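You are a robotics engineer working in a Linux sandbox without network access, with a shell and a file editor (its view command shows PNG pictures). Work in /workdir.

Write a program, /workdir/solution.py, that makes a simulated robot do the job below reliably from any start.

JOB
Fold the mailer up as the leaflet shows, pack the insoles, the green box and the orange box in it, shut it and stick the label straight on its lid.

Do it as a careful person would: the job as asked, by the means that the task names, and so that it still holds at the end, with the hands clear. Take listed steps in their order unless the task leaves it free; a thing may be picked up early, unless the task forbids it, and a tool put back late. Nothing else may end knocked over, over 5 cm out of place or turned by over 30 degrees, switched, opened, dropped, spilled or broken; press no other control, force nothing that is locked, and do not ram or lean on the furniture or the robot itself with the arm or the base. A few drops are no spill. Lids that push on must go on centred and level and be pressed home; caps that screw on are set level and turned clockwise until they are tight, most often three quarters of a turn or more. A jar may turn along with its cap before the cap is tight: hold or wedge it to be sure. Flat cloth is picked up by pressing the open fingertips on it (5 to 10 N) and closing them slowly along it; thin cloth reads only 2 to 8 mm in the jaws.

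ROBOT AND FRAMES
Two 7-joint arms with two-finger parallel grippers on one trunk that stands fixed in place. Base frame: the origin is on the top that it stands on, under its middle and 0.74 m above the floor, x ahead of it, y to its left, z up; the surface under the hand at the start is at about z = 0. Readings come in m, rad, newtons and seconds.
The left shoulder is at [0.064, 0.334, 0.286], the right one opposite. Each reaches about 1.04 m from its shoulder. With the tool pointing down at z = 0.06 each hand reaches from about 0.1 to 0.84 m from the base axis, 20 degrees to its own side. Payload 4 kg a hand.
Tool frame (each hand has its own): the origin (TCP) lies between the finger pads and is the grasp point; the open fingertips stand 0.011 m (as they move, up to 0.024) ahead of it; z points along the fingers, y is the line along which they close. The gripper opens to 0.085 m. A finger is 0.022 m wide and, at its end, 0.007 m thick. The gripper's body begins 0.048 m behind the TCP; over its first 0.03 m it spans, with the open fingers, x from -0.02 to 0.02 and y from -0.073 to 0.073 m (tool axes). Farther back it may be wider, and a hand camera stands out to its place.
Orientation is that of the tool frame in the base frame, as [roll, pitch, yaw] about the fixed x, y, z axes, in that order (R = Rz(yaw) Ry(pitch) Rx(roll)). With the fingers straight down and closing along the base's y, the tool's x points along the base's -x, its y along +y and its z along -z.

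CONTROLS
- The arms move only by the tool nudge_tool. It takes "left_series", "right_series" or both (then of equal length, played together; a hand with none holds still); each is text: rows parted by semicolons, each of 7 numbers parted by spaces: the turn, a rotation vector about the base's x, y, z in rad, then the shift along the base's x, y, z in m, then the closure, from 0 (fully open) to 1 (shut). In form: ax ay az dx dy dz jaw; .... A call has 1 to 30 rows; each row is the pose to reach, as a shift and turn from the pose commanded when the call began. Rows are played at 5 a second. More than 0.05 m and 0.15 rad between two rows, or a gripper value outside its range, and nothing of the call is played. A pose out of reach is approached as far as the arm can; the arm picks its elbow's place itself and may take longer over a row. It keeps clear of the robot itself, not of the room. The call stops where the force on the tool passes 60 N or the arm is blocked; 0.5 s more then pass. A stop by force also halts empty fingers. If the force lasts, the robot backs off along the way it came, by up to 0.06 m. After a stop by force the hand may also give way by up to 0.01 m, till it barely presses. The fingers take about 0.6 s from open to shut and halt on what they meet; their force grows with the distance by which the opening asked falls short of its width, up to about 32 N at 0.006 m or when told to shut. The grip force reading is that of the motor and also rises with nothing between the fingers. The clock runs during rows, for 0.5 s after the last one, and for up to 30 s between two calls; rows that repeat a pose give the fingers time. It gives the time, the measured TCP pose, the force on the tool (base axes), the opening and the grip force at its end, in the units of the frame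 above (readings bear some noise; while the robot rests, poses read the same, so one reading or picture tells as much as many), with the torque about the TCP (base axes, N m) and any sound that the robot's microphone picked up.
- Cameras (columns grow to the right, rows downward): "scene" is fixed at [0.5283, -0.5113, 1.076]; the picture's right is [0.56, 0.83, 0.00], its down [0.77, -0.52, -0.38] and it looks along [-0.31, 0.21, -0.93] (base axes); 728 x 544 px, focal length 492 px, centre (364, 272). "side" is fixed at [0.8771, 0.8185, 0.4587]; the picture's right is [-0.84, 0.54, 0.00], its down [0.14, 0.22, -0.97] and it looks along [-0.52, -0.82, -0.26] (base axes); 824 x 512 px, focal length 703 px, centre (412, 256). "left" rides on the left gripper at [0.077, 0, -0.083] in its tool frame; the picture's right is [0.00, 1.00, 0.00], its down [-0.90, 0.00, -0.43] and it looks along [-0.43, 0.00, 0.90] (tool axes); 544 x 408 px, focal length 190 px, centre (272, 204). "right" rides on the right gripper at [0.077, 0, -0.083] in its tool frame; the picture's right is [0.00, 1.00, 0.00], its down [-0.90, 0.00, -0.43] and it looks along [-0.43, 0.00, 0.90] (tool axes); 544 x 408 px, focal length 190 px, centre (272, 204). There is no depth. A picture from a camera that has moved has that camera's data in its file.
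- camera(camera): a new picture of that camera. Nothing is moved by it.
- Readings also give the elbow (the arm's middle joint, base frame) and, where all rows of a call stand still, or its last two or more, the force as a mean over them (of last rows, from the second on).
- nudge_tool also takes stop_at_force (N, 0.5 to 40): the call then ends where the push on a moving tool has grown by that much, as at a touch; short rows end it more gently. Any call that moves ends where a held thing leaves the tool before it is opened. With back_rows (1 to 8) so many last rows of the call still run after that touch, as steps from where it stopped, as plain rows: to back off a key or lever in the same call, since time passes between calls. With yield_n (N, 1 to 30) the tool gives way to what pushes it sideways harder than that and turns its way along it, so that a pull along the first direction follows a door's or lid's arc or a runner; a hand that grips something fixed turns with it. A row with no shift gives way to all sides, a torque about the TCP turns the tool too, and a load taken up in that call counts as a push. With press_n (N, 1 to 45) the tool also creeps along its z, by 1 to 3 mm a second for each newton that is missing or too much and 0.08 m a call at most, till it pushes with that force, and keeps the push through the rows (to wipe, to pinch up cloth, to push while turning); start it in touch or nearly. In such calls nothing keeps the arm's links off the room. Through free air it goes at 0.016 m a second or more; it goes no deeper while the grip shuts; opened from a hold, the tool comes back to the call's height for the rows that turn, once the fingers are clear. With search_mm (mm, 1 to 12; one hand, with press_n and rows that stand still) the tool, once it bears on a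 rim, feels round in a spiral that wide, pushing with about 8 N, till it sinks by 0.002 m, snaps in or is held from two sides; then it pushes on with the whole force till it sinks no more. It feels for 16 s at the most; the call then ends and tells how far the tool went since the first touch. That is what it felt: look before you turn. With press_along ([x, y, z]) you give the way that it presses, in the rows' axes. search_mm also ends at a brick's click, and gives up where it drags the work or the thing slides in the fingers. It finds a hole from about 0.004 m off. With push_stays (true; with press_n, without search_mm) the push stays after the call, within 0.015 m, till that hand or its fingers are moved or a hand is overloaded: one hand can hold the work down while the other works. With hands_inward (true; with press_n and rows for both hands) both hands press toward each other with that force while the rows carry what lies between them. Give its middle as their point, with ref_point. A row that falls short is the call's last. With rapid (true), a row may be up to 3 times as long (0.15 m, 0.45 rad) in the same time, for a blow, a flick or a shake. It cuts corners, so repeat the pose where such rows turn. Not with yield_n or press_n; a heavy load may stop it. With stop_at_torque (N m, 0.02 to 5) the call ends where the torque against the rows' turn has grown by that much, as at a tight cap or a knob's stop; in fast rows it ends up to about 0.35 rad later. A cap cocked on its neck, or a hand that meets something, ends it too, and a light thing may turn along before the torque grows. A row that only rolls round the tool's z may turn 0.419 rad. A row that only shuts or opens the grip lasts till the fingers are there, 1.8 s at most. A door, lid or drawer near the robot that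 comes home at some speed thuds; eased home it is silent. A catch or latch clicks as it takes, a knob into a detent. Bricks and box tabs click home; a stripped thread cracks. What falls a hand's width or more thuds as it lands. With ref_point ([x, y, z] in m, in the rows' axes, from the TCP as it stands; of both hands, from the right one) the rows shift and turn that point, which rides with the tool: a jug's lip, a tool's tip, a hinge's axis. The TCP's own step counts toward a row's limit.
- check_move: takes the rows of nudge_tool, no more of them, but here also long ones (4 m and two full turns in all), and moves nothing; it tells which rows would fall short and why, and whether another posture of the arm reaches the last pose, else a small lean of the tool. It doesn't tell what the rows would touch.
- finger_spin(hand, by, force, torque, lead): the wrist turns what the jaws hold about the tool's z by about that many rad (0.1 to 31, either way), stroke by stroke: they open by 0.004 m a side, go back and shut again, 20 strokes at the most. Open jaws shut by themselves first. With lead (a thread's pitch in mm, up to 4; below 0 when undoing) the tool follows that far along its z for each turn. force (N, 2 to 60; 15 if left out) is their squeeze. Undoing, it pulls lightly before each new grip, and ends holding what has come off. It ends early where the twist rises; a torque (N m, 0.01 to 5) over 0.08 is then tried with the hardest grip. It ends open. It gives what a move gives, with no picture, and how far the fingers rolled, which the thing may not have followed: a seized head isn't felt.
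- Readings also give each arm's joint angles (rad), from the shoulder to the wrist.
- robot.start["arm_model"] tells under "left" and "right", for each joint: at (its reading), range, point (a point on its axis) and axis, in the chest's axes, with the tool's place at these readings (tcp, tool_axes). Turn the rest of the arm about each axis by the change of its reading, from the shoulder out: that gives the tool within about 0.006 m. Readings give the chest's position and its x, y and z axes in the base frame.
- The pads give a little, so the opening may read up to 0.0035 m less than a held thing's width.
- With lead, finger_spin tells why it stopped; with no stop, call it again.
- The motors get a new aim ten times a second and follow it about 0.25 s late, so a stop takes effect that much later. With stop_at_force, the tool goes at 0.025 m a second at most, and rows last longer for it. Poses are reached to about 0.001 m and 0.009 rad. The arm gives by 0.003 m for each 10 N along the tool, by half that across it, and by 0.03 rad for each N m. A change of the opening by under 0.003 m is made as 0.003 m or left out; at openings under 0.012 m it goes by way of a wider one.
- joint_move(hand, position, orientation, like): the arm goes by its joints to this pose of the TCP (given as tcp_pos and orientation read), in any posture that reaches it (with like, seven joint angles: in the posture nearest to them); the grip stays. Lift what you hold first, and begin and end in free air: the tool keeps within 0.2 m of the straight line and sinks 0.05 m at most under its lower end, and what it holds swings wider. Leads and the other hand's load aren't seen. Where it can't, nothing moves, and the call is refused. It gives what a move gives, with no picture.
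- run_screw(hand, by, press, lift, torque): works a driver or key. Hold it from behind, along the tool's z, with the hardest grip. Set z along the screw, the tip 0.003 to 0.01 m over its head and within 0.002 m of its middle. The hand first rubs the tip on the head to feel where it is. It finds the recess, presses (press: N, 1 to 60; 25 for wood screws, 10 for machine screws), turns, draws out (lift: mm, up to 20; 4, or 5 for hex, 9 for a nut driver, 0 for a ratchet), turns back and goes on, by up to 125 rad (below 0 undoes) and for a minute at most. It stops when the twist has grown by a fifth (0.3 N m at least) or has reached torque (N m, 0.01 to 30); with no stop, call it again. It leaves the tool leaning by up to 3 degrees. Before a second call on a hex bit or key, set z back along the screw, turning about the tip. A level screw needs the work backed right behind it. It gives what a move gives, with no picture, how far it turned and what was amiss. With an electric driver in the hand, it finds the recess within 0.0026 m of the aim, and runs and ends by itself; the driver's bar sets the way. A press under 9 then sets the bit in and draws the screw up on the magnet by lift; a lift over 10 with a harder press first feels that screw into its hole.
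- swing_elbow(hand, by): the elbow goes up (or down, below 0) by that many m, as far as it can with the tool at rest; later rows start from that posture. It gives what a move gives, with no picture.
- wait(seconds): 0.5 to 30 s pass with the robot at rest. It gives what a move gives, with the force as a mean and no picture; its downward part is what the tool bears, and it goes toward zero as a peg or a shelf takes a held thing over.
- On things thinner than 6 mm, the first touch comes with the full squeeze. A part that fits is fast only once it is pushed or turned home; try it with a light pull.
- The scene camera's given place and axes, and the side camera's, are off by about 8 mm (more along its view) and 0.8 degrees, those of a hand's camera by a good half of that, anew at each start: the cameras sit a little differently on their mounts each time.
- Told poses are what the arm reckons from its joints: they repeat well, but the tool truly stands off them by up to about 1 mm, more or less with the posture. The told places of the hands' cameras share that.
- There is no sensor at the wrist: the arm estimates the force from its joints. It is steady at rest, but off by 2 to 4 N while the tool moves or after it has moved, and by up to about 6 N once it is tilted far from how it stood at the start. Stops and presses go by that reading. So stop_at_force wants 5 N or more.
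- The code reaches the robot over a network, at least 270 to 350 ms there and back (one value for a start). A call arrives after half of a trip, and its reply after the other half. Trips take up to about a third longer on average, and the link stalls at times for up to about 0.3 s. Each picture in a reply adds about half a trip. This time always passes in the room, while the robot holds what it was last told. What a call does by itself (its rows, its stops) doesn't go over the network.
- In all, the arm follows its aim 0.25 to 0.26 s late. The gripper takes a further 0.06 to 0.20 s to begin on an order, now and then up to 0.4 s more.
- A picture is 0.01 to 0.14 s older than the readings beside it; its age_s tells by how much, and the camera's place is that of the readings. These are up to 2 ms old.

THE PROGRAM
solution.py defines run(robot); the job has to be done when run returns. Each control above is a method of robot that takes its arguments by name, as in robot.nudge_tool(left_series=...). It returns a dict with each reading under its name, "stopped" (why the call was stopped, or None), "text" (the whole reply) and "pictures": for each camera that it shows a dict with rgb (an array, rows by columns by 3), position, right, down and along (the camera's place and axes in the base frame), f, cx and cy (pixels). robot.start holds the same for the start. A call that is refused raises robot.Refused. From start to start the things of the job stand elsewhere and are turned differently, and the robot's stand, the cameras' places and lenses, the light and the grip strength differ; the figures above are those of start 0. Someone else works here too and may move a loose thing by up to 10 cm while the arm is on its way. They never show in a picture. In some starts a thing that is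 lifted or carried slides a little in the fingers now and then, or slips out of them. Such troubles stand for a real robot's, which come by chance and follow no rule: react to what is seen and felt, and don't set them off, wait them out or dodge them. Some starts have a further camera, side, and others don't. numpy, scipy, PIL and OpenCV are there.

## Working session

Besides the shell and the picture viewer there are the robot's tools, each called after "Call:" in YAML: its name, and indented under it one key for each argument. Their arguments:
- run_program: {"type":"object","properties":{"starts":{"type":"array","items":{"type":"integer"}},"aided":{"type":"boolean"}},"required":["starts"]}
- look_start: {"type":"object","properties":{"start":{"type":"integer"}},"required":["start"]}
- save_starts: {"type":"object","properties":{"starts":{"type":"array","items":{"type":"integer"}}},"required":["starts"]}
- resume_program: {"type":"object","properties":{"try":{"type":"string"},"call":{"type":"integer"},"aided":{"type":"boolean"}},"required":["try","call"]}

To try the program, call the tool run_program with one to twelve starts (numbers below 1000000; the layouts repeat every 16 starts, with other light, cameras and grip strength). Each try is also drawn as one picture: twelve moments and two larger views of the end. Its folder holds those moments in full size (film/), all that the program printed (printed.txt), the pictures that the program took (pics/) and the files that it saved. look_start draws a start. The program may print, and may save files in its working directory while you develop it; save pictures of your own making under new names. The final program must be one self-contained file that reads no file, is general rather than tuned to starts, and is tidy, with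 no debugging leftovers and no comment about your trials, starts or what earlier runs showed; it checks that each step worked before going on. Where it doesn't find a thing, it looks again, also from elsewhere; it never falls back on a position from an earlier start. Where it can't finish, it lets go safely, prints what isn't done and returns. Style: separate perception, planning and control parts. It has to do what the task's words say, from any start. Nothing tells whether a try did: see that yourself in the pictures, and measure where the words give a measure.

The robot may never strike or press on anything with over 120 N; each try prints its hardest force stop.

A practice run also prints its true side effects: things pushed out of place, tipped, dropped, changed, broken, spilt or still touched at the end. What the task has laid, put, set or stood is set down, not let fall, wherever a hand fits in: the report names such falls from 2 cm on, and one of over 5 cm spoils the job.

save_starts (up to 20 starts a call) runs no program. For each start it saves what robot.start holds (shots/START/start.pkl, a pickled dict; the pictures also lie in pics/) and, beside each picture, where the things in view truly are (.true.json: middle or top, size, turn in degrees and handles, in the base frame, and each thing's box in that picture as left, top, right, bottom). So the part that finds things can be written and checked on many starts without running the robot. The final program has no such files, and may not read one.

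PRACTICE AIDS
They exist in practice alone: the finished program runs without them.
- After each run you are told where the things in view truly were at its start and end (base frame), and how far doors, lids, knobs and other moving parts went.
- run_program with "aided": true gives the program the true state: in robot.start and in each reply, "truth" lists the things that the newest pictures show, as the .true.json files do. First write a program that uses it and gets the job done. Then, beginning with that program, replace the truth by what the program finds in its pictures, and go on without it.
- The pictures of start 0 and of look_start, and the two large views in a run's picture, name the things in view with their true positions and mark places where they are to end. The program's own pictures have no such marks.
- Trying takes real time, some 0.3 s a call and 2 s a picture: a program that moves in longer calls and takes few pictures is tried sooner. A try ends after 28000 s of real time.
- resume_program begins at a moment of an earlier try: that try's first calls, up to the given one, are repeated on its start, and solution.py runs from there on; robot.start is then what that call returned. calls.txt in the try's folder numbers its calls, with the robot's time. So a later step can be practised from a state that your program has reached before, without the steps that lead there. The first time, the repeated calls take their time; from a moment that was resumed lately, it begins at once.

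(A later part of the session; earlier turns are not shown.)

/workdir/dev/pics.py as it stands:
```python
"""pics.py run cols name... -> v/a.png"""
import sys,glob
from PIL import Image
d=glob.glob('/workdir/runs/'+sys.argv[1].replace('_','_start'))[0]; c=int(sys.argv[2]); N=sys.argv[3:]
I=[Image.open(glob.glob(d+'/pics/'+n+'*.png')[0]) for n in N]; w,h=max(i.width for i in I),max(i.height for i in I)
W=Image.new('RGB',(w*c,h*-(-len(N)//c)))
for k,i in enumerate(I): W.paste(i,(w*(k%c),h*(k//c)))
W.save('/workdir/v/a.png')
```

```bash
cd /workdir && cat src/m_plans.py
```

```text
# ======================================================================================================
# Planning: the strokes, in the mailer's own frame
# ======================================================================================================
# A plan holds named ways, the shapes that the card goes through, and the points that bear on the bench.
# A crease keeps about 0.6 of its farthest bend, so each one is bent well past where it is to stay.

AROUND_TRUNK = 0.8  # how far an elbow swings forward to let its hand work behind the mailer
WALLS_UP = {"front": 85, "back": 85, "tuck": 22}
TRAY = {**WALLS_UP, **{(name, side): 90 for name in ("front ear", "back ear", "outer", "top", "inner")
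                       for side in (1, -1)}}


def leading_corner(axes, direction):
    """From the middle of the shut fingertips to their edge that leads in a direction."""
    pull = direction @ axes[:, :2]
    return axes[:, :2] @ (np.where(abs(pull) > 0.02, np.sign(pull), 0) * PAD)


def pushing(hinge, out, radius, angle, axes):
    """Shut fingertips behind a panel that rises from the bench, touching it at a radius from its crease."""
    ahead, along = swung(out, Z, angle + 90), np.cross(out, Z)
    corner = leading_corner(axes, ahead)
    return Pose(hinge + radius * swung(out, Z, angle) - ahead * CARD / 2 - corner + along * (along @ corner), axes)


def sweeping(hinge, out, inward, radius, angle, axes):
    """Shut fingers beside a flap that swings from out toward inward, at a radius from its crease."""
    ahead = swung(out, inward, angle + 90)
    standoff = CARD / 2 + leading_corner(axes, ahead) @ ahead
    return Pose(hinge + radius * swung(out, inward, angle) - ahead * standoff, axes)


def plan_lift(side, hinge, out, length, axes, press):
    """Raises a flat panel by its edge: a fingertip pushes the edge toward the crease and carries it up by
    friction, while the other hand presses the blank on the bench."""
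    worker, holder = HAND_AT[side], HAND_AT[-side]
    foot = hinge + out * (leading_corner(axes, out) @ out) + Z * (leading_corner(axes, Z) @ Z - 0.001)

    def edge(beyond, angle=0):
        return Pose(foot + (length + beyond) * swung(out, Z, angle), axes)

    above = edge(0.008).shifted(0.03 * Z)
    arc = [edge(-0.0075, angle) for angle in range(0, 61, 5)]
    return SimpleNamespace(
        worker_comes=Way(worker, [above.at_height(0.12), above]),
        holder_comes=Way(holder, [press.at_height(0.12), press.at_height(0.03)]),
        hold=Way(holder, [press]),
        lift=Way(worker, [above, edge(0.006).shifted(0.008 * Z), 0.03, edge(0.004), arc[0], 0.45 * length, *arc]),
        leave=Way(worker, [0.12, edge(0.023, 60)]),
        radial=swung(out, Z, 60), bearing=[press.tip])


def with_hands_swapped(plan):
    return SimpleNamespace(**{name: Way(OTHER[way.hand], way.poses) if isinstance(way, Way) else way
                              for name, way in vars(plan).items()})


def plans_front(mailer):
    """The ways to fold the front wall, the better ones first."""
    if mailer.faces_robot():
        return [with_hands_swapped(plan_front(side, x, lean, 0, slant))
                for lean, slant, x, side in itertools.product((0, 4, 7), (35, 42), (22, 45), (-1, 1))]
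    return [plan_front(side, x, lean, holder_lean, 35)
            for lean, holder_lean, x, side in itertools.product((0, 4, 7), (0, 8, 16), (22, 45), (-1, 1))]


def plan_front(side, x, lean, holder_lean, slant):
    """Folds the front wall up. The fingers lean to lift its edge, and slant to press it down."""
    plan = plan_lift(side, mm(-side * x, -49, 0), -Y, 0.060, leaning(0, -lean),
                     at(-side * (x - 2), 28, 3, leaning(-side * (35 + 0.6 * holder_lean), -holder_lean)))
    worker, x = HAND_AT[side], side * (47 - x)
    low, high = leaning(0, -20), leaning(side * 5, -slant)

    def wall(angle, radius):
        return pushing(mm(x, -49, 1.5), -Y, radius / 1000, angle, high)

    plan.bend = Way(worker, [0.2, at(x, -135, 45, low), at(x, -130, 8, low), 0.08, at(x, -110, 10, low),
                             at(x, -95, 22, low), wall(60, 45), wall(90, 45), wall(115, 50), wall(128, 54),
                             wall(135, 54), 0.05, wall(135, 54).shifted(mm(0, 2, -19))])
    plan.relax = Way(worker, [wall(120, 50), wall(90, 50), wall(70, 50), 0.2, at(x + side * 35, -130, 100, high)])
    return plan


def survey_stations(hands):
    """Pairs of poses to look at the bench from: one hand over its middle, the other over its own side."""
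    middle = 1 if abs(hands["left"].tip[1]) < abs(hands["right"].tip[1]) else -1
    return [{HAND_AT[-side]: at(x, -side * (480 + y), 300, leaning(20, 0, X), 85),
             HAND_AT[side]: at(x, -side * (20 + y), 300, leaning(20, 0, X), 85)}
            for side, x, y in ((middle, 330, 0), (middle, 370, 90), (-middle, 330, 0))]


def plans_aside(side):
    """Where a hand may wait, clear of the mailer and with it in view."""
    return [SimpleNamespace(waits=Way(HAND_AT[side], [at(side * 210, y, z, leaning(side * 20, lean), 85)]))
            for y, z, lean in ((-80, 150, -15), (-40, 200, -8))]


def plan_drag(camera, x=40):
    """Pinches the standing front wall from above, to slide the mailer about."""
    grip = at(x, -55, 38, leaning(0, -7, camera), 40)
    return SimpleNamespace(
        comes=Way("left", [grip.at_height(0.11)]),
        grip=Way("left", [grip.at_height(0.09), 0.15, grip, grip.opened(0.02), *[grip.opened(0)] * 2]),
        straighten=Way("left", [at(x, -49.5, 38.5, leaning(0, 1, camera))]),
        release=Way("left", [grip, grip, grip, 0.2, grip.at_height(0.11)]),
        shapes=[{"front": 85}], swivel=AROUND_TRUNK, slides=True)


def plan_slide(grip, folds):
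    """The room that the mailer takes while a hand slides it."""
    return SimpleNamespace(grip=grip, shapes=[folds], slides=True)


def plan_tuck_lift():
    """Raises the tuck flap a little, so that a finger gets under the lid."""
    plan = plan_lift(1, mm(0, 205, 0), Y, 0.054, leaning(0, 0), at(0, 140, 3, leaning(0, -35)))
    plan.ready = Way("left", [at(30, 120, 120, leaning(0, 0))])
    plan.shapes, plan.swivel = [{"front": 85}], AROUND_TRUNK
    return plan


def plan_back():
    """Folds the back wall up, by a finger that starts under the tuck flap and ends on the wall itself."""
    axes, press = leaning(0, 0), at(-182, 15, 3, leaning(-22, -20))

    def flap(angle):
        radius = np.interp(angle, [1.5, 5.5, 16, 30, 45, 60, 140], [204, 202.5, 200, 197.5, 195, 194, 197])
        return Pose(mm(-30, 60, 0) + radius / 1000 * swung(Y, Z, angle), axes)

    def wall(angle, radius):
        return pushing(mm(-30, 49, 1.5), Y, radius / 1000, angle, axes)

    return SimpleNamespace(
        worker_comes=Way("left", [at(-30, 262, 60, axes)]),
        holder_comes=Way("right", [at(-60, 0, 40, leaning(-10, -20)), press.at_height(0.03)]),
        hold=Way("right", [press]),
        bend=Way("left", [at(-30, 272, 45, axes), at(-30, 272, 6, axes), 0.05, flap(1.5), flap(5.5), 0.1,
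                          *map(flap, (16, 30, 45, 60, 75, 90, 105, 120, 132, 143)),
                          0.15, wall(132, 160), wall(132, 54), wall(135, 54),
                          0.05, wall(135, 54).shifted(mm(0, -2, -26))]),
        relax=Way("left", [wall(132, 54), 0.2, wall(130, 160), *map(flap, (125, 110, 95, 85)), at(0, 100, 240, axes),
                           at(100, -100, 250, axes)]),
        shapes=[{"front": 85, "back": angle} for angle in (0, 30, 60)],
        bearing=[press.tip - 0.035 * Y], swivel=AROUND_TRUNK)


def plan_side_lift(side):
    """Raises the end of a side's inner wall a little, so that a finger gets under that side."""
    press = at(side * 118, -5, 3, leaning(-side * 35, -12))
    plan = plan_lift(side, mm(side * 161, 0, 0), side * X, 0.061, leaning(0, -10 if side < 0 else 0), press)
    plan.holder_comes = Way(HAND_AT[-side], [press.at_height(0.09).shifted(mm(-side * 100, -30, 0)),
                                             press.at_height(0.03)])
    plan.shapes = [open_side(side)]
    return plan


def open_side(side):
    """The card's shape before a side is folded; side 1 comes first."""
    return {name: angle for name, angle in TRAY.items() if name in WALLS_UP or (side < 0 and name[1] > 0)}


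def plan_clamp(side):
    """Holds the mailer, and its front wall upright, by a deep pinch, while the other hand works at a side."""
    hand, grip = HAND_AT[-side], at(-side * 45, -49, 4, leaning(-side * 25, 0, -X))
    wide, loose = grip.shifted(-0.008 * Y).opened(0.056), grip.at_height(0.008).opened(0.03)
    return SimpleNamespace(
        comes=Way(hand, [wide.at_height(0.1)]),
        grip=Way(hand, [wide.at_height(0.09), wide.at_height(0.045), 0.05, *[grip.at_height(0.03).opened(0.013)] * 3,
                        0.04, grip.opened(0.013), grip, grip]),
        release=Way(hand, [loose, loose, loose, 0.2, loose.at_height(0.1)]),
        bearing=[grip.tip + 0.004 * Y])


def plan_ear(side, end):
    """Swings the ear of the back wall (end 1) or of the front wall (end -1) inward."""
    hand = HAND_AT[side]
    leans, low, farthest = ((-34, -25), 14, 166) if end > 0 else ((-14, 0), 20, 168)
    way = [at(side * 130, end * y, 30, leaning(side * 48, leans[0])) for y in (90, 26)]
    for angle in (50, 75, 100, 120, farthest - 12, farthest):
        hinge = mm(side * 90, end * 49, np.interp(angle, [25, 90], [30, low]))
        axes = leaning(side * np.interp(angle, [30, 90], [48, 31]), np.interp(angle, [50, 110], leans))
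        way.append(sweeping(hinge, side * X, -end * Y, 0.031, angle, axes))
    return SimpleNamespace(
        comes=Way(hand, [at(side * 162, y, 80 if end > 0 else 55, leaning(side * 34, leans[0]))
                         for y in (0, end * 90)]),
        bend=Way(hand, way),
        relax=Way(hand, [0.15, *way[-2:-5:-1], at(side * 125, end * 15, 28, way[3].axes),
                         at(side * 155, 0, 55, way[2].axes)]),
        shapes=[open_side(side)])


def plan_roll(side):
    """Raises a side's outer wall and rolls its inner wall over the ears, till the tab clicks into the floor."""
    hand, behind, top = HAND_AT[side], leaning(side * 20, -18), at(side * 87, -5, 63, leaning(0, -15))

    def inner_finger(x, z, lean, gap=0):
        axes = leaning(side * lean, -15)
        outward = axes[:, 1] * np.sign(side * axes[0, 1])
        return Pose(mm(side * x, -3, z) + outward * gap / 2000, axes, gap / 1000)

    def under(*stations):
        return [inner_finger(*vec(96, -1) + radius * swung(X, Y, angle)[:2], 35) for angle, radius in stations]

    def straddle(gap, *stations):
        return [inner_finger(*station, gap) for station in stations]

    return SimpleNamespace(
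        looks=Way(hand, [at(side * 150, -10, 95, leaning(side * 25, -10), 85)]),
        goes_behind=Way(hand, [at(side * 165, 10, 122, behind), at(side * 160, 100, 122, behind),
                               at(side * 120, 100, 122, behind)]),
        right_back=Way(hand, [at(side * 120, 85, 122, behind), 0.04, *[at(side * 120, 56, 122, behind)] * 2,
                              at(side * 120, 70, 122, behind), 0.15, at(side * 165, 75, 122, behind),
                              at(side * 170, 10, 115, behind)]),
        unroll=Way(hand, [*straddle(0, (62, 115, 10), (62, 68, 10), (100, 68, 10), (125, 60, 5), (145, 46, 0),
                                    (175, 30, 0), (198, 14, 0), *[(205, 6, 0)] * 20, (205, 110, 15))]),
        comes=Way(hand, straddle(0, (230, 110, 30), (243, 60, 35), (238, 8, 35))),
        raise_wall=Way(hand, [0.09, *under((3, 116), (11, 111), (26, 109), (45, 108), (62, 108), (78, 108)),
                              0.15, *under((60, 108), (40, 106), (30, 98), *[(32, 79)] * 3),
                              0.08, *under((50, 78), (70, 78), (85, 78), (96, 78))]),
        curl=Way(hand, [0.03, inner_finger(100, 80, 35), *straddle(
            22, *[(100, 80, 35)] * 5, (88, 75.5, 35), (81.5, 74, 33), (75.7, 68.8, 25), (73, 60.7, 12),
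            (73, 51, 3), (73, 45, -2), (74, 40, -10)), inner_finger(71, 32, -12, 28)]),
        pinch=Way(hand, [0.03, *straddle(0, *[(86, 31, -12)] * 3, (86.5, 31.5, -9), (87, 32, -6), (88, 32.5, -3),
                                         (88.5, 33, 0))]),
        rock_out=Way(hand, [0.03, *straddle(0, (89, 33.5, 3), (89, 34, 6), (88.5, 34.5, 9), (88, 35, 12))]),
        rock_in=Way(hand, [0.03, *straddle(0, (89.5, 33, 0), (90.5, 32, -4), (91.5, 31, -8), (92.5, 30, -12),
                                           (93, 29.5, -14), (93.5, 29, -16))]),
        release=Way(hand, [*[inner_finger(93.5, 29, -16).opened(0.04)] * 3,
                           at(side * 89.5, -12, 122, leaning(0, -15), 40)]),
        over_top=Way(hand, [top.at_height(0.1)]),
        press_home=Way(hand, [top]),
        shapes=[open_side(side)], bearing=[mm(side * 90, -10, 0)])


def up_lid(angle):
    """The direction from the lid's crease along a lid that is bent forward by an angle from upright."""
    return swung(Z, -Y, angle)


def on_lid(x, radius, angle, inside=0):
    """A point of the lid, or so many mm off its inner face."""
    return mm(x, 49, 62.5) + (radius * up_lid(angle) + inside * up_lid(angle + 90)) / 1000


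def plan_open_lid():
    """Bends the lid back, out of the way of the hand that packs."""
    axes = leaning(-20, -40)
    way = [Pose(on_lid(-65, 80, angle, 9), axes) for angle in (0, -20, -40, -62)]
    return SimpleNamespace(
        comes=Way("right", [Pose(on_lid(-65, 80, 0, 30), axes)]),
        bend=Way("right", way),
        relax=Way("right", [*way[-2::-1], Pose(on_lid(-90, 100, 0, 40), axes)]))


def plan_packing():
    """The room that packing takes over the mailer."""
    return SimpleNamespace(
        lower=Way("right", [at(x, 0, z, leaning(0, 0, X), 60) for x in (-20, 20) for z in (35, 100)]),
        shapes=[{**TRAY, "lid": -25}])


def grips_on(goods):
    """The grips on one of the goods, in its frame, each with a cost: across it, else lengthwise or by an end."""
    spots = [(0, goods.grip, 0, goods.width)]
    if goods.length < FULL_GAP:
        spots.append((5, 0, np.pi / 2, goods.length))
    else:
        spots += [(5, end * (goods.length / 2 - 0.014), 0, goods.width - 0.005) for end in (1, -1)]
    for (cost, x, yaw, gap), camera, lean in itertools.product(spots, (X, -X), range(-40, 41, 5)):
        axes = turn(Z, yaw) @ leaning(lean, 0, camera)
        yield cost + abs(lean) / 10, Pose(vec(x, 0, 0.005 + 0.4 * abs(axes[2, 0]) * PAD[0]), axes, gap)


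def ajar(grip):
    return grip.opened(min(grip.gap + 0.014, FULL_GAP))


def plan_transfer(arm, goods, seen, mailer, neighbours):
    """How one of the goods is taken, in the base frame, and would then stand on the mailer's floor, in that frame.
    The grip keeps clear of the neighbouring blocks and of the lid, and leans as little as the arm's reach allows."""
    foot = min((0, BOARD, BOARD + GOODS_HEIGHT), key=lambda level: abs(level + GOODS_HEIGHT - seen.top))
    options = []
    for (cost, grip), flip in itertools.product(grips_on(goods), (0, np.pi)):
        (take,), (put,) = seen.place.carry([grip.shifted(foot * Z)]), Place(0, 0, flip).carry([grip])
        if put.axes[1, 0] < 0.1 and put.axes[1, 2] > -0.1:
            lowest, = mailer.carry([put.shifted(0.03 * Z)])
            nearest = min(norm(arm.reach(pose)) for pose in (take, take.shifted(0.05 * Z), lowest))
            rolls, balls = vec(arm.roll(take), arm.roll(lowest)), hand_balls(ajar(take))
            overlap = max((balls[:, 3] - block.distance(balls[:, :3])).max() for block in neighbours)
            lack = max(0, WRIST_RANGE[0] + 0.005 - nearest) + max(0, abs(rolls).max() - 2.7) / 10 + max(0, overlap)
            options.append((cost + 1000 * lack + 0.3 * (abs(rolls[0]) + np.ptp(rolls)), overlap, take, put))
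    _, overlap, take, put = min(options, key=lambda option: option[0])
    if overlap > 0.015:
        raise Trouble("there is no room to grip it")
    away = min((seen.place.origin - block.place.origin for block in neighbours), key=norm)
    return SimpleNamespace(take=take, put=put, by_an_end=abs(put.tip[0]) > 0.03, away=unit(away))


def sweep_rim(axes):
    """Pushes in what has fallen on the side wall, and ends with the mailer's inside in view."""
    return Way("right", [at(0, 0, 140, axes), at(-175, -15, 140, axes), at(-175, -15, 70, axes), 0.05,
                         at(-120, 0, 70, axes), at(-45, 0, 70, axes), 0.1, at(0, 0, 110, axes, 70)])


def plan_wall_grip(side):
    """Holds the tray by a side wall."""
    hand, grip = HAND_AT[side], at(side * 89.5, -14, 40, leaning(0, -35), 36)
    return SimpleNamespace(
        comes=Way(hand, [grip.shifted(mm(0, -30, 60))]),
        grip=Way(hand, [grip.shifted(0.035 * Z), grip, grip.opened(0.02), *[grip.opened(0)] * 2]),
        release=Way(hand, [grip, grip, grip, grip.shifted(mm(0, -10, 45))]))


def plan_steady():
    """Holds the tray by a finger on its side wall, where the lid is in the way of a grip."""
    press = at(99, -10, 61, leaning(21, -12, swung(X, -Y, 12)))
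    return SimpleNamespace(
        comes=Way("left", [press.shifted(mm(40, -30, 50)), press.shifted(0.025 * Z)]),
        hold=Way("left", [press]))


def plan_tuck(lid, tuck):
    """Creases the tuck flap: pinches its end and rolls the wrist."""
    def flap(lid, tuck, gap=0, x=-55):
        along = up_lid(lid + tuck)
        return Pose(on_lid(x, 95, lid) + 0.041 * along, pointing(X, -along), gap / 1000)

    return SimpleNamespace(
        comes=Way("right", [flap(lid, tuck, 85, -160)]),
        grip=Way("right", [0.15, flap(lid, tuck, 70, -145), flap(lid, tuck, 70), *[flap(lid, tuck)] * 2]),
        bend=Way("right", [*[flap(angle, tuck) for angle in np.arange(lid - 15, -20, -15)],
                           flap(-20, 30), flap(-12, 50), flap(-5, 70),
                           *[flap(0, angle) for angle in (90, 110, 125, 138)]]),
        relax=Way("right", [flap(0, 120), flap(0, 100), flap(0, 82)]),
        release=Way("right", [*[flap(0, 82, 30)] * 3, 0.2, flap(0, 82, 30, -165)]),
        shapes=[{**TRAY, "lid": -25}])


def plan_wing(side, lid=-8):
    """Swings one of the lid's wings inward."""
    hand, axes = HAND_AT[side], pointing(vec(-side, 0.45, -0.25), -Y)

    def beside(x, inside):
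        return Pose(on_lid(side * x, 52, lid, inside), axes)

    def wing(angle, give=0):
        return sweeping(on_lid(side * 82, 52, lid + give), side * X, up_lid(lid + give + 90), 0.040, angle, axes)

    return SimpleNamespace(
        comes=Way(hand, [beside(175, 30)]),
        bend=Way(hand, [0.2, beside(160, -35), 0.1, beside(120, -35), wing(0), wing(30, 5), wing(60, 5), wing(90),
                        wing(120), wing(145, -4), wing(160, -6), wing(172, -4)]),
        relax=Way(hand, [0.15, wing(150), wing(120), wing(90), beside(160, 60)]),
        shapes=[TRAY])


def plan_shut(lid=-13, tuck=80):
    """Shuts the lid with one finger on it, while the other bends the tuck flap in behind the front wall."""
    press = at(-99, -10, 61, leaning(-21, -12, -X))

    def straddle(angle, bend, on_flap, radius, loose=0):
        angle = max(angle, min(lid, 50))
        back = on_lid(25, radius, angle, -1.5)
        front = on_lid(25, 95, angle) + (on_flap * up_lid(angle + bend) - 1.5 * up_lid(angle + bend + 90)) / 1000
        across = unit(back - front)
        front = front - across * loose / 1000
        return Pose((back + front) / 2, pointing(np.cross(across, X), -X), norm(back - front))

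    def top(angle):
        return Pose(on_lid(25, 72, angle, -1.5) - 0.025 * Y, leaning(0, 0, -X), 0.05)

    first = straddle(35, min(tuck, 75), 42, 65)
    stations = [(38, 90, 39, 65), (42, 103, 35, 65), (45, 112, 31, 65), (52, 113, 30, 65), (58, 113, 30, 65),
                (63, 113, 28, 66), (70, 110, 23, 68)]
    return SimpleNamespace(
        holder_comes=Way("right", [press.shifted(mm(-40, -30, 50)), press.shifted(0.025 * Z)]),
        hold=Way("right", [press]),
        worker_comes=Way("left", [at(150, -50, 200, leaning(30, -25), 85)]),
        ready=Way("left", [at(60, 40, 215, first.axes, 85)]),
        catch=Way("left", [0.2, *[at(25, 50, z, first.axes, 85) for z in (200, 175)], 0.1,
                           at(25, 30, 140, first.axes, 85), at(25, 10, 132, first.axes, 85),
                           straddle(35, min(tuck, 75), 42, 65, loose=20)]),
        guide=Way("left", [0.02, *[first] * 3, *[straddle(*station) for station in stations for _ in range(3)]]),
        descend=Way("left", [0.2, top(70).at_height(0.2), top(70).shifted(0.03 * Z)]),
        bend=Way("left", [0.04, *map(top, (76, 84, 90, 96, 96))]),
        relax=Way("left", [0.02, top(90), top(90).shifted(0.012 * Z), 0.1, top(90).shifted(0.07 * Z).opened(FULL_GAP)]),
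        looks=Way("right", [at(-150, 0, 130, leaning(-20, -10, -X), 85)]),
        shapes=[TRAY], bearing=[mm(-90, -35, 0)])


def plans_peel(label):
    """The ways to take the label, the better ones first."""
    looking = leaning(0, -15, Y) if label.faces_robot() else leaning(0, -30, -X)
    return [plan_peel(looking, slant, rolling) for slant in (25, 10, 40, 60) for rolling in (1, 0.5)]


def plan_peel(looking, slant, rolling):
    """Takes the label by a free corner and peels it off lengthwise; in the label's frame.
    The fingers come at a slant to its edge, and roll by a share of the angle by which it is peeled."""
    level = at(39, -23, 0, pointing(swung(Y, -X, slant), -X))
    grip = level.turned(turn(level.axes[:, 0], rad(22)), level.tip).at_height(FEEDER_HEIGHT + 0.0035)

    def peeled(angle, up_to):
        tip = grip.turned(turn(Y, -rad(angle)), vec(up_to / 1000, 0, FEEDER_HEIGHT)).tip
        return Pose(tip, turn(Y, -rolling * rad(angle)) @ grip.axes)

    wide = grip.opened(0.03)
    way = [peeled(*station) for station in ((15, 20), (30, 17), (40, 10), (45, 0), (45, -17), (45, -35), (45, -60))]
    return SimpleNamespace(
        held=level,
        ready=Way("left", [at(30, -20, 160, looking, 85)]),
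        comes=Way("left", [wide.backed(0.05).shifted(0.03 * Z)]),
        grip=Way("left", [wide.backed(0.025), 0.05, wide, grip.opened(0.015), grip, grip]),
        peel=Way("left", [0.025, *way, 0.1, way[-1].shifted(0.03 * Z)]),
        leaves=Way("left", [at(30, -20, 230, looking)]))


def plan_stick(grip):
    """Lays the label, held in a grip, on the lid, far edge first; the other hand pins it and dabs it all over.
    The sagging label turns a little as it flattens, which is allowed for."""
    axes, grip = leaning(-15, -8), grip.turned(turn(Z, rad(2)), np.zeros(3))
    sloping = turn(Y, rad(6)) @ turn(X, -rad(28)) @ grip.axes

    def held(slope, lift=0):
        far_edge = vec(grip.tip[0], LABEL[1] / 2, 0)
        return Pose(far_edge + mm(0, 0, 63 + lift) - norm(far_edge - grip.tip) * swung(Y, -Z, slope), sloping)

    def dab(x, y):
        return [0.1, at(x, y, 78, axes), 0.03, *[at(x, y, 63.5, axes)] * 2]

    laid = held(11.5)
    loose = laid.shifted(0.005 * sloping[:, 1] * np.sign(sloping[2, 1])).opened(0.01)
    return SimpleNamespace(
        comes=Way("left", [held(28, 60).shifted(mm(60, -30, 0)), held(28, 25)]),
        other_looks=Way("right", [at(-70, 35, 130, axes, 85)]),
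        lay=Way("left", [held(28, 15), 0.02, held(28), held(18), laid]),
        pin=Way("right", [at(-30, 22, 110, axes), *dab(-15, 20)]),
        release=Way("left", [*[loose] * 5, 0.02, loose.shifted(mm(10, -25, 0)), 0.1, loose.shifted(mm(60, -70, 40))]),
        dab=Way("right", [at(-15, 20, 78, axes)] + [pose for y in (22, 0, -22) for x in (-30, 5, 40)
                                                    for pose in (*dab(x, y), 0.1, at(x, y, 78, axes))]),
        inspect=Way("right", [at(-15, 45, 135, axes, 85)]))


def choose_places(room, label_grip):
    """Where the mailer is to lie for each stage. The handy places are where the arms' joints are most at ease."""
    def folding(side):
        return [plan_ear(side, -1), plan_clamp(side), plan_ear(side, 1), plan_roll(side)]

    stages = {
        "back": ((0.28, -0.16, 90), [plan_drag(-X), plan_tuck_lift(), plan_back()]),
        ("lift", 1): ((0.28, -0.16, 90), [plan_side_lift(1), plan_clamp(1)]),
        ("roll", 1): ((0.28, -0.16, 90), folding(1)),
        ("lift", -1): ((0.255, -0.12, 103), [plan_clamp(1), plan_side_lift(-1), plan_clamp(-1)]),
        ("roll", -1): ((0.255, -0.12, 103), [*folding(-1), plan_open_lid()]),
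        "pack": ((0.255, -0.16, 92), [plan_clamp(-1), plan_packing(), plan_wall_grip(1)]),
        ("wing", -1): ((0.255, -0.15, 112), [plan_wall_grip(1), plan_tuck(-24, 23), plan_wing(-1)]),
        ("wing", 1): ((0.255, -0.18, 88), [plan_wall_grip(1), plan_wall_grip(-1), plan_wing(1)]),
        "shut": ((0.25, -0.15, 108), [plan_wall_grip(-1), plan_shut(), plan_stick(label_grip)]),
    }
    places = {}
    for stage, ((x, y, yaw), plans) in stages.items():
        handy = Place(x, y, rad(yaw))
        places[stage] = room.best_place(plans, handy)
        if stage[0] == "roll" and not room.fits(plans, places[stage]):
            front_ear, clamp, *rest = plans
            slide = plan_slide(clamp.comes, open_side(stage[1]))
            places[stage] = room.best_place([slide, clamp, *rest], handy, widely=True)
            places["front ear", stage[1]] = room.best_place([slide, clamp, front_ear], places[stage])
    return places
```

```bash
cd /workdir && cat src/k_kin.py src/b_model.py src/p_rig.py
```

```text
# ======================================================================================================
# Planning: the arms and the room
# ======================================================================================================

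ROW_TIME = 0.2
ROW_TURN = 0.145
TOP_SPEED = 0.245
WRIST_RANGE = (0.25, 0.71)  # from the shoulder

# A hand and the poses that it goes through; a number among them sets the speed from there on.
Way = namedtuple("Way", "hand poses")


def rows_along(start, poses, speed):
    """One pose a row, from a start through the given poses."""
    rows = []
    for goal in poses:
        if not isinstance(goal, Pose):
            speed = goal
            continue
        length = max(norm(goal.tcp - start.tcp), norm(goal.tip - start.tip))
        count = max(length / (speed * ROW_TIME), norm(turn_between(start.axes, goal.axes)) / ROW_TURN)
        count = max(1, int(np.ceil(count - 1e-6)))
        rows += [start.toward(goal, (k + 1) / count) for k in range(count)]
        start = goal
    return rows


class Arm:
    """The kinematics of one arm, from the model that the robot gives."""

    def __init__(self, model, chest):
        frame, shift, points, axes = np.eye(3), chest, [], []
        for point, axis, angle in zip(np.array(model["point"]), unit(np.array(model["axis"])), model["at"]):
            points.append(frame @ point + shift)
            axes.append(frame @ axis)
            frame = frame @ turn(axis, -angle)
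            shift = points[-1] - frame @ point
        # With all joints at zero, as reckoned above, the arm points straight up.
        heights = [point[2] for point in (*points[1::2], frame @ model["tcp"] + shift)]
        self.shoulder = vec(*points[0][:2], heights[0])
        self.upper, self.lower, self.hand = np.diff(heights)
        self.signs = np.sign(np.sum(axes, axis=1))
        self.tool = frame @ np.transpose(model["tool_axes"])

    def reach(self, pose):
        """From the shoulder to the wrist."""
        return pose.tcp - self.hand * pose.axes[:, 2] - self.shoulder

    def posture(self, pose, swivel):
        """The joint angles for a pose, with the elbow swung from its highest place forward by an angle."""
        reach = self.reach(pose)
        line, length = unit(reach), norm(reach)
        along = (self.upper ** 2 - self.lower ** 2 + length ** 2) / (2 * length)
        across = max((turn(line, angle) @ unit(Z - line * line[2]) for angle in (swivel, -swivel)), key=X.dot)
        elbow = along * line + np.sqrt(max(self.upper ** 2 - along ** 2, 0)) * across
        frame, angles = np.eye(3), []
        for link in (elbow, reach - elbow, pose.axes[:, 2]):
            x, y, z = frame.T @ link
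            angles += [np.arctan2(y, x), np.arctan2(np.hypot(x, y), z)]
            frame = frame @ turn(Z, angles[-2]) @ turn(Y, angles[-1])
        if abs(angles[2]) > 2.4:  # the upper arm leans away from the wrist
            angles[:3] = wrap(angles[0] + np.pi), -angles[1], wrap(angles[2] + np.pi)
        rest = frame.T @ pose.axes @ self.tool.T
        return vec(*angles, np.arctan2(rest[1, 0], rest[0, 0])) * self.signs

    def roll(self, pose):
        """How far the camera is turned from facing away from the shoulder; the wrist cannot pass half a turn."""
        reach, camera = self.reach(pose), upright(pose.axes)[:, 0]
        return wrap(np.arctan2(camera[1], camera[0]) - np.arctan2(reach[1], reach[0]))

    def free_way(self, start, end):
        """Rows through free air that roll the wrist the possible way round and keep it off the shoulder."""
        middle = start.toward(end, 0.5)
        if abs(wrap(self.roll(middle) - (self.roll(start) + self.roll(end)) / 2)) > np.pi / 2:
            middle = Pose(middle.tip, middle.axes @ turn(Z, np.pi), middle.gap)
        rows = rows_along(start, [middle, end], 0.85 * TOP_SPEED)
        for k, pose in enumerate(rows[:-1]):
            reach = self.reach(pose)
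            outward = reach * [1, 1, 0]
            needed = np.sqrt(max((WRIST_RANGE[0] + 0.01) ** 2 - reach[2] ** 2, 0.18 ** 2))
            rows[k] = pose.shifted(unit(outward) * max(0, needed - norm(outward)))
        return rows_along(start, rows, TOP_SPEED)


def past_faces(outside):
    """The distances of some points from a solid, given how far they lie outside each of its faces."""
    return norm(np.maximum(outside, 0)) + np.minimum(outside.max(axis=-1), 0)


class Block(namedtuple("Block", "place half height rounding")):
    """Something that stands on the bench: an upright box, grown all round by its rounding."""

    def distance(self, points):
        return past_faces(np.abs(self.place.to_own(points)) - [*self.half, self.height]) - self.rounding


class Easel(namedtuple("Easel", "place")):
    """The leaflet on its stand, with all that is behind it."""

    def distance(self, points):
        (x, y, z), (width, run, height) = self.place.to_own(points).T, LEAFLET
        before = (z * run - y * height) / np.hypot(run, height)
        return past_faces(np.column_stack([abs(x) - width / 2, before, z - height])) - 0.003


def feeder_block(label):
    return Block(label.moved(0, 0.0375, 0), mm(60, 70.5), FEEDER_HEIGHT - 0.002, 0.002)


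def mailer_block(mailer):
    return Block(mailer, mm(95, 53), RIM, 0)


def goods_block(goods, seen):
    return Block(seen.place, (goods.length / 2, goods.width / 2), seen.top, 0)


def board_block(goods, place):
    """The part of the board around one of the goods."""
    return Block(place, (0.09, goods.width / 2 + 0.03), BOARD + GOODS_HEIGHT, 0)


def spaced(course, step):
    """Stops (x, y, yaw) along a course, such that the mailer's rim goes about a step from one to the next."""
    gone = np.cumsum([0, *norm(np.diff(course, axis=0) * [1, 1, 0.22])])
    marks = np.linspace(0, gone[-1], int(gone[-1] / step) + 2)
    return np.column_stack([np.interp(marks, gone, values) for values in course.T])


class Room:
    """Rates plans by the arms' reach and by how clear the hands and the card keep of what stands about."""

    MARGIN = 0.012
    ARM_TO_TRUNK = 0.07

    def __init__(self, arms):
        self.arms = arms
        trunk = Place(0, 0, 0)
        self.robot = [Block(Place(*arm.shoulder[:2], 0), (0, 0), arm.shoulder[2], 0.046) for arm in arms.values()]
        self.robot += [Block(trunk, (0, 0), 1, 0.02), Block(trunk, (0.03, 0), 0.07, 0.04)]
        self.things = {}
        self.bench_front = np.inf

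    def sweep(self, plan):
        """What a plan takes up, in its own frame: balls, each hand's wrist places, and the points pressed on.
        Card that only slides flat on the bench passes under the robot's feet."""
        poses = {hand: [pose for way in vars(plan).values() if isinstance(way, Way) and way.hand == hand
                        for pose in way.poses if isinstance(pose, Pose)] for hand in HANDS}
        balls = [hand_balls(pose) for hand in HANDS for pose in poses[hand]]
        count, radius = (16, 0.002) if hasattr(plan, "slides") else (4, -self.MARGIN / 2)
        for folds in getattr(plan, "shapes", []):
            for corners in panel_corners(folds).values():
                rim = np.linspace(corners, np.roll(corners, 1, axis=0), count, endpoint=False).reshape(-1, 3)
                balls.append(np.column_stack([rim, np.full(len(rim), radius)]))
        balls = np.vstack(balls)
        balls = balls[np.unique(np.round(balls / 0.006), axis=0, return_index=True)[1]]
        wrists = {arm: np.reshape([arm.reach(pose) + arm.shoulder for pose in poses[hand]], (-1, 3))
                  for hand, arm in self.arms.items()}
        bearing = np.array([mm(0, -15, 0), *getattr(plan, "bearing", [])])
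        raised = balls[:, 2] > (CARD if hasattr(plan, "slides") else -np.inf)
        return balls, raised, wrists, bearing, hasattr(plan, "swivel")

    def lack(self, sweep, place, but=()):
        """By how much, in all, a plan at a place falls short of reach, of clearance and of bench to bear on."""
        balls, raised, wrists, bearing, swivelled = sweep
        centres, radii = place.to_base(balls[:, :3]), balls[:, 3]
        spare = [block.distance(centres[raised]) - radii[raised] for block in self.robot]
        spare += [block.distance(centres) - radii for name, block in self.things.items() if name not in but]
        for arm, points in wrists.items():
            reach = place.to_base(points) - arm.shoulder
            spare += [norm(reach) - WRIST_RANGE[0] + self.MARGIN / 2, WRIST_RANGE[1] - norm(reach)]
            if not swivelled:
                share = np.clip(-(reach[:, :2] @ arm.shoulder[:2]) / norm(reach[:, :2]) ** 2, 0, 1)
                spare.append(norm(arm.shoulder[:2] + share[:, None] * reach[:, :2]) - self.ARM_TO_TRUNK)
        spare.append(self.bench_front + self.MARGIN / 2 - place.to_base(bearing)[:, 0])
        return norm([self.MARGIN - values.min(initial=self.MARGIN) for values in spare])

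    def fits(self, plans, place):
        return all(self.lack(self.sweep(plan), place) < self.MARGIN for plan in plans)

    def best_plan(self, plans, place, but=()):
        """The first of some plans that fits at a place, else the one that fits best."""
        return min(plans, key=lambda plan: self.lack(self.sweep(plan), place, but))

    def best_place(self, plans, handy, widely=False):
        """Where the mailer should lie for some plans: as near to a handy place as there is room."""
        sweeps = [self.sweep(plan) for plan in plans]

        def cost(place):
            return 1000 * sum(self.lack(sweep, place) ** 2 for sweep in sweeps) + place.distance(handy)

        best = [handy]
        for step, count in ((0.03, 6 if widely else 3), (0.012, 2), (0.004, 2)):
            moves = step * np.array(list(itertools.product(range(-count, count + 1), repeat=3))) * [1, 1, 4]
            best = sorted((place.moved(*move) for place in best for move in moves), key=cost)[:5 if widely else 1]
        return best[0]

    def route(self, plan, start, goal):
        """The places through which the mailer slides to a goal: straight there if there is room,
        else by the freest way, turning one way round or the other."""
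        sweep, short = self.sweep(plan), wrap(goal.yaw - start.yaw)
        courses = [np.array([(*start.origin[:2], start.yaw), (*goal.origin[:2], start.yaw + angle)])
                   for angle in (short, short - np.copysign(2 * np.pi, short)) if abs(angle) < 4]
        lacks = [max(self.lack(sweep, Place(*stop)), self.MARGIN / 2) for stop in spaced(courses[0], 0.004)]
        if max(lacks) < min(max(lacks[0], lacks[-1]) + 0.002, self.MARGIN):
            return [Place(*stop) for stop in spaced(courses[0], 0.018)]
        _, course = min((self.eased(sweep, course, 0.012, 11) for course in courses), key=lambda option: option[0])
        _, course = self.eased(sweep, course, 0.004, 4)
        return [Place(*stop) for stop in spaced(course, 0.009)]

    def eased(self, sweep, course, step, count):
        """The cost and the stops of the freest course whose stops lie within so many steps of a given one's."""
        shifts = step * np.array(list(itertools.product(*[range(-count, count + 1)] * 2, [0])))
        swerves = norm(shifts[:, None] - shifts)
        swerves = np.where(swerves < 1.5 * step, swerves ** 2, np.inf)
        middle = len(shifts) // 2
        costs, courses = np.where(shifts.any(axis=1), np.inf, 0), [[course[0]]] * len(shifts)
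        for stop in np.pad(spaced(course, step), ((3, 3), (0, 0)), mode="edge"):
            totals = costs + swerves
            courses = [courses[k] + [stop + shift] for k, shift in zip(totals.argmin(axis=1), shifts)]
            lacks = np.array([self.lack(sweep, Place(*(stop + shift))) for shift in shifts])
            costs = totals.min(axis=1) + step * (lacks / self.MARGIN) ** 6
        return costs[middle], np.array(courses[middle])


# ======================================================================================================
# Models of the things
# ======================================================================================================

FULL_GAP = 0.085
PAD = mm(11, 7.5)  # half the width of a fingertip, and its thickness
CARD = 0.003
RIM = 0.0635  # the height of the folded mailer

# The mailer's own frame: the origin lies under the middle of its floor, y points to the lid, x to side 1.
# A panel hangs on its parent by a crease; hinge is that crease's point nearest to the origin.
# All in mm on the flat blank.
Panel = namedtuple("Panel", "parent hinge outline")


def both_sides(*half):
    return [(-x, y) for x, y in half[::-1]] + list(half)


def both_ends(*half):
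    return [(x, -y) for x, y in half] + list(half[::-1])


def mailer_panels():
    panels = {
        "floor": Panel(None, (0, 0), both_sides((93, -49), (93, 49))),
        "front": Panel("floor", (0, -49), both_sides((4, -100), (9, -104), (10.5, -110), (90, -110), (90, -49))),
        "back": Panel("floor", (0, 49), both_sides((90, 110), (90, 49))),
        "lid": Panel("back", (0, 110), both_sides((82.5, 205), (82.5, 110))),
        "tuck": Panel("lid", (0, 205), both_sides((57, 259), (71, 253), (77, 239), (77, 205))),
    }
    ear = [(90, 52.5), (130.5, 52.5), (134.5, 56.5), (134.5, 91.5), (109, 107), (90, 107)]
    for side in (1, -1):
        for name, parent, hinge, outline in (
                ("front ear", "front", 90, [(x, -y) for x, y in ear]),
                ("back ear", "back", 90, ear),
                ("wing", "lid", 82.5, [(82.5, 112), (100, 118), (118, 131), (133.5, 152), (133.5, 180), (82.5, 198)]),
                ("outer", "floor", 93, both_ends((93, 50), (154, 50))),
                ("top", ("outer", side), 154, both_ends((154, 46.5), (161, 46.5))),
                ("inner", ("top", side), 161, both_ends((161, 46.5), (220, 44), (220, 9.5), (222, 9.5)))):
            panels[name, side] = Panel(parent, (side * hinge, 0), [(side * x, y) for x, y in outline])
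    return panels


PANELS = mailer_panels()
SLOTS = [both_ends((side * 84, 11), (side * 88.5, 11)) for side in (1, -1)]


def folded(folds):
    """For each panel its turn and shift from the flat blank, with the creases bent by the given degrees."""
    frames = {}
    for name, panel in PANELS.items():
        axes, shift = frames[name] = frames.get(panel.parent, (np.eye(3), np.zeros(3)))
        if folds.get(name):
            x, y = panel.hinge
            bent = axes @ turn((np.sign(y), -np.sign(x), 0), rad(folds[name]))
            frames[name] = bent, shift + (axes - bent) @ (x / 1000, y / 1000, CARD / 2)
    return frames


def panel_corners(folds):
    """For each panel its corners, halfway through the card, in the mailer's frame."""
    frames = folded(folds)
    return {name: np.array([mm(x, y, 0) + CARD / 2 * Z for x, y in panel.outline]) @ frames[name][0].T + frames[name][1]
            for name, panel in PANELS.items()}


# grip: where along its length the thing is carried; play: how much wider than it the fingers open to let it go.
Goods = namedtuple("Goods", "name length width grip play")
GOODS = (Goods("insoles", 0.139, 0.050, -0.018, 0.001),
         Goods("green box", 0.075, 0.054, 0.0, 0.005),
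         Goods("orange box", 0.070, 0.046, 0.0, 0.006))
GOODS_HEIGHT = 0.016
INSOLE_ENDS = ([(-30, 22), (-52, 23), (-65, 16), (-70, 5), (-65, -6), (-52, -13), (-30, -14.5)],
               [(10, 22), (35, 25.5), (55, 20), (66, 11), (70, 0), (65, -12), (50, -22), (30, -26), (10, -24)])
BOARD = 0.009

# The label's own frame: x along its length, y toward its feeder.
LABEL = mm(100, 66)
FEEDER_HEIGHT = 0.0755

# The leaflet's own frame: x along its foot, y the way it leans. Its width, how far it leans, and its height:
LEAFLET = mm(420, 153, 265)

GRIPPER_BALLS = 9


def hand_balls(pose):
    """Balls (x, y, z, radius) that together cover a hand: first its gripper, then its wrist and camera."""
    half = 1000 * pose.gap / 2
    balls = [(0, side * y, -back, radius) for side in (1, -1)
             for y, back, radius in ((half + 2, 10, 12), (half + 8, 30, 15), (half + 12, 52, 23), (45, 88, 26))]
    balls += [(0, 0, -back, 46) for back in (110, 150, 200, 250, 300, 335)]
    balls += [(-30, 0, -130, 28), (75, 0, -128, 30), (55, 0, -185, 45)]
    balls = np.array(balls) / 1000
    return np.column_stack([balls[:, :3] @ pose.axes.T + pose.tip, balls[:, 3]])


# ======================================================================================================
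# Control: the arms
# ======================================================================================================

MAX_ROWS = 30


def mirror_image(picture):
    rgb = np.asarray(picture["rgb"])
    camera = {name: vec(1, -1, 1) * picture[name] for name in ("position", "right", "down", "along")}
    camera["right"] *= -1
    return {**picture, **camera, "rgb": rgb[:, ::-1].copy(), "cx": rgb.shape[1] - picture["cx"]}


class Rig:
    """Moves the two hands from pose to pose and keeps the newest readings.
    A mirrored rig swaps left and right in all that it takes and gives, so that the same plans serve
    when the things stand the other way round."""

    def __init__(self, robot, reading, mirrored):
        self.robot, self.reading, self.mirrored = robot, reading, mirrored
        self.real = {hand: OTHER[hand] if mirrored else hand for hand in HANDS}
        self.signs = vec(1, -1 if mirrored else 1, 1)
        chest = vec(*robot.start["chest position"])
        self.arms = {hand: Arm(robot.start["arm_model"][hand], chest) for hand in HANDS}
        self.aim = {hand: self.pose(hand) for hand in HANDS}
        self.clicks = 0

    def read(self, hand, name):
        return np.array(self.reading[f"{self.real[hand]}_{name}"], float)

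    def force(self, hand):
        return self.read(hand, "force") * self.signs

    def pose(self, hand):
        axes = Rotation.from_euler("xyz", self.read(hand, "orientation")).as_matrix()
        gap = min(float(self.read(hand, "width")), FULL_GAP)
        return Pose.from_tcp(self.read(hand, "tcp_pos"), axes, gap).reflected(self.signs)

    def posture(self, hand, pose, swivel):
        return self.arms[self.real[hand]].posture(pose.reflected(self.signs), swivel)

    def settle(self, hand):
        """Takes the measured pose for the commanded one: right after a stop, and for a hand in free air."""
        now = self.pose(hand)
        self.aim[hand] = Pose.from_tcp(now.tcp, now.axes, self.aim[hand].gap)

    def pictures_in(self, reply):
        pictures = {hand: reply["pictures"][real] for hand, real in self.real.items() if real in reply["pictures"]}
        return {hand: mirror_image(picture) if self.mirrored else picture for hand, picture in pictures.items()}

    def picture(self, hand):
        return self.pictures_in(self.robot.camera(camera=self.real[hand]))[hand]

    def wait(self, seconds):
        self.reading = self.robot.wait(seconds=seconds)

    def row(self, hand, pose):
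        aim, pose = self.aim[hand].reflected(self.signs), pose.reflected(self.signs)
        closure = np.clip(1 - pose.gap / FULL_GAP, 0, 1)
        return " ".join(f"{v:.5f}" for v in (*turn_between(aim.axes, pose.axes), *(pose.tcp - aim.tcp), closure))

    def play(self, rows, **options):
        """Plays lists of poses, one pose a row, and returns why the robot stopped, or None.
        Card that brushes off the fingers stops both hands as if it had been held; they then go on."""
        while any(rows.values()):
            count = min(MAX_ROWS, max(map(len, rows.values())))
            part = {hand: (poses + poses[-1:] * count)[:count] for hand, poses in rows.items() if poses}
            series = {f"{self.real[hand]}_series": "; ".join(self.row(hand, pose) for pose in poses)
                      for hand, poses in part.items()}
            self.reading = self.robot.nudge_tool(**series, **options)
            self.aim.update({hand: poses[-1] for hand, poses in part.items()})
            self.clicks += "click" in self.reading["text"]
            stopped = self.reading["stopped"]
            if stopped:
                meant = dict(self.aim)
                for hand in HANDS:
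                    self.settle(hand)
                brushed = re.search(r"row (\d+).*left the tool", stopped)
                if not brushed:
                    return stopped
                rows = {hand: rows_along(self.aim[hand], rows.get(hand, [])[int(brushed[1]) - 1:] or [meant[hand]],
                                         TOP_SPEED) for hand in HANDS}
            elif "short by" in self.reading["text"]:
                for hand in part:
                    self.settle(hand)
                return "a pose is out of reach"
            else:
                rows = {hand: poses[count:] for hand, poses in rows.items()}
        return None

    def move(self, hand, poses, speed=0.1):
        """Moves a hand straight from pose to pose."""
        stopped = self.play({hand: rows_along(self.aim[hand], poses, speed)})
        if stopped:
            raise Trouble(stopped)

    def travel(self, **goals):
        """Moves one hand or both through free air."""
        stopped = self.play({hand: [row for start, end in zip([self.aim[hand], *poses], poses)
                                    for row in self.arms[hand].free_way(start, end)]
                             for hand, poses in goals.items()})
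        for hand in goals:
            self.settle(hand)
        if stopped:
            raise Trouble(stopped)

    def lower(self, hand, pose):
        """Moves a load toward a pose until it touches down."""
        self.play({hand: rows_along(self.aim[hand], [pose], 0.025)}, stop_at_force=6)
        self.settle(hand)

    def twisted(self, hand):
        return np.abs(self.read(hand, "joint angles") - self.posture(hand, self.aim[hand], 0)).max() > 0.6

    def repose(self, hand, pose, swivel=0):
        """Goes to a pose by the joints, which also puts the arm into its plain posture; failing that, straight."""
        real = pose.reflected(self.signs)
        try:
            self.reading = self.robot.joint_move(
                hand=self.real[hand], position=real.tcp.tolist(), like=self.posture(hand, pose, swivel).tolist(),
                orientation=Rotation.from_matrix(real.axes).as_euler("xyz").tolist())
        except self.robot.Refused:
            self.travel(**{hand: [Pose.from_tcp(pose.tcp, pose.axes, self.aim[hand].gap)]})
        self.settle(hand)
        if self.reading["stopped"]:
            raise Trouble(self.reading["stopped"])

    def let_go(self):
        """Sets down any load, opens the fingers a little, and draws each hand back and up as far as it goes."""
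        for hand in sorted(HANDS, key=lambda hand: self.force(hand)[2] + self.read(hand, "finger_force")):
            self.settle(hand)
            if self.read(hand, "width") > self.aim[hand].gap + 0.03 and self.read(hand, "finger_force") > 10:
                with contextlib.suppress(self.robot.Refused):
                    self.lower(hand, self.aim[hand].at_height(0))
            now = self.pose(hand)
            loose = Pose.from_tcp(now.tcp, now.axes, min(now.gap + 0.015, FULL_GAP))
            clear = loose.backed(0.09 * (loose.tip[2] < 0.25))
            for poses in ([loose] * 3, [clear], [0.2, clear.at_height(0.28)]):
                with contextlib.suppress(self.robot.Refused):
                    self.play({hand: rows_along(self.aim[hand], poses, 0.08)})

    def raise_elbow(self, hand):
        self.reading = self.robot.swing_elbow(hand=self.real[hand], by=0.3)
        self.settle(hand)
```

```bash
cd /workdir && python3 dev/pics.py 090_240008 2 082 115 117 121 122 134; ls runs/090_start240008/ runs/090_start240008/film; sed -n 85,125p runs/090_start240008/calls.txt | tr '\n' ';'
```

```text
runs/090_start240008/:
calls.txt
film
film.png
pics
printed.txt
solution.py

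runs/090_start240008/film:
00_0s.png
01_32s.png
02_86s.png
03_123s.png
04_150s.png
05_241s.png
06_289s.png
07_351s.png
08_434s.png
09_604s.png
10_723s.png
11_808s.png
85 335.6 s nudge_tool;86 336.7 s nudge_tool;87 338.5 s nudge_tool;88 340.7 s nudge_tool;89 342.2 s nudge_tool;90 345.0 s joint_move;91 346.7 s nudge_tool;92 349.6 s joint_move;93 350.7 s nudge_tool;94 351.1 s camera;95 351.8 s camera;96 385.5 s joint_move;97 389.3 s nudge_tool;98 389.7 s camera;99 390.3 s camera;100 393.1 s nudge_tool;101 394.2 s nudge_tool;102 401.1 s nudge_tool;103 404.8 s nudge_tool;104 411.7 s wait;105 416.5 s nudge_tool;106 418.0 s nudge_tool;107 419.3 s nudge_tool;108 421.0 s nudge_tool;109 425.8 s joint_move;110 426.2 s camera;111 426.7 s camera;112 430.5 s nudge_tool;113 432.6 s nudge_tool;114 433.7 s nudge_tool;115 435.5 s nudge_tool;116 437.6 s nudge_tool;117 439.1 s nudge_tool;118 441.7 s joint_move;119 443.5 s nudge_tool;120 446.4 s joint_move;121 447.6 s nudge_tool;122 448.1 s camera;123 448.6 s camera;124 483.0 s joint_move;125 486.7 s nudge_tool;
```

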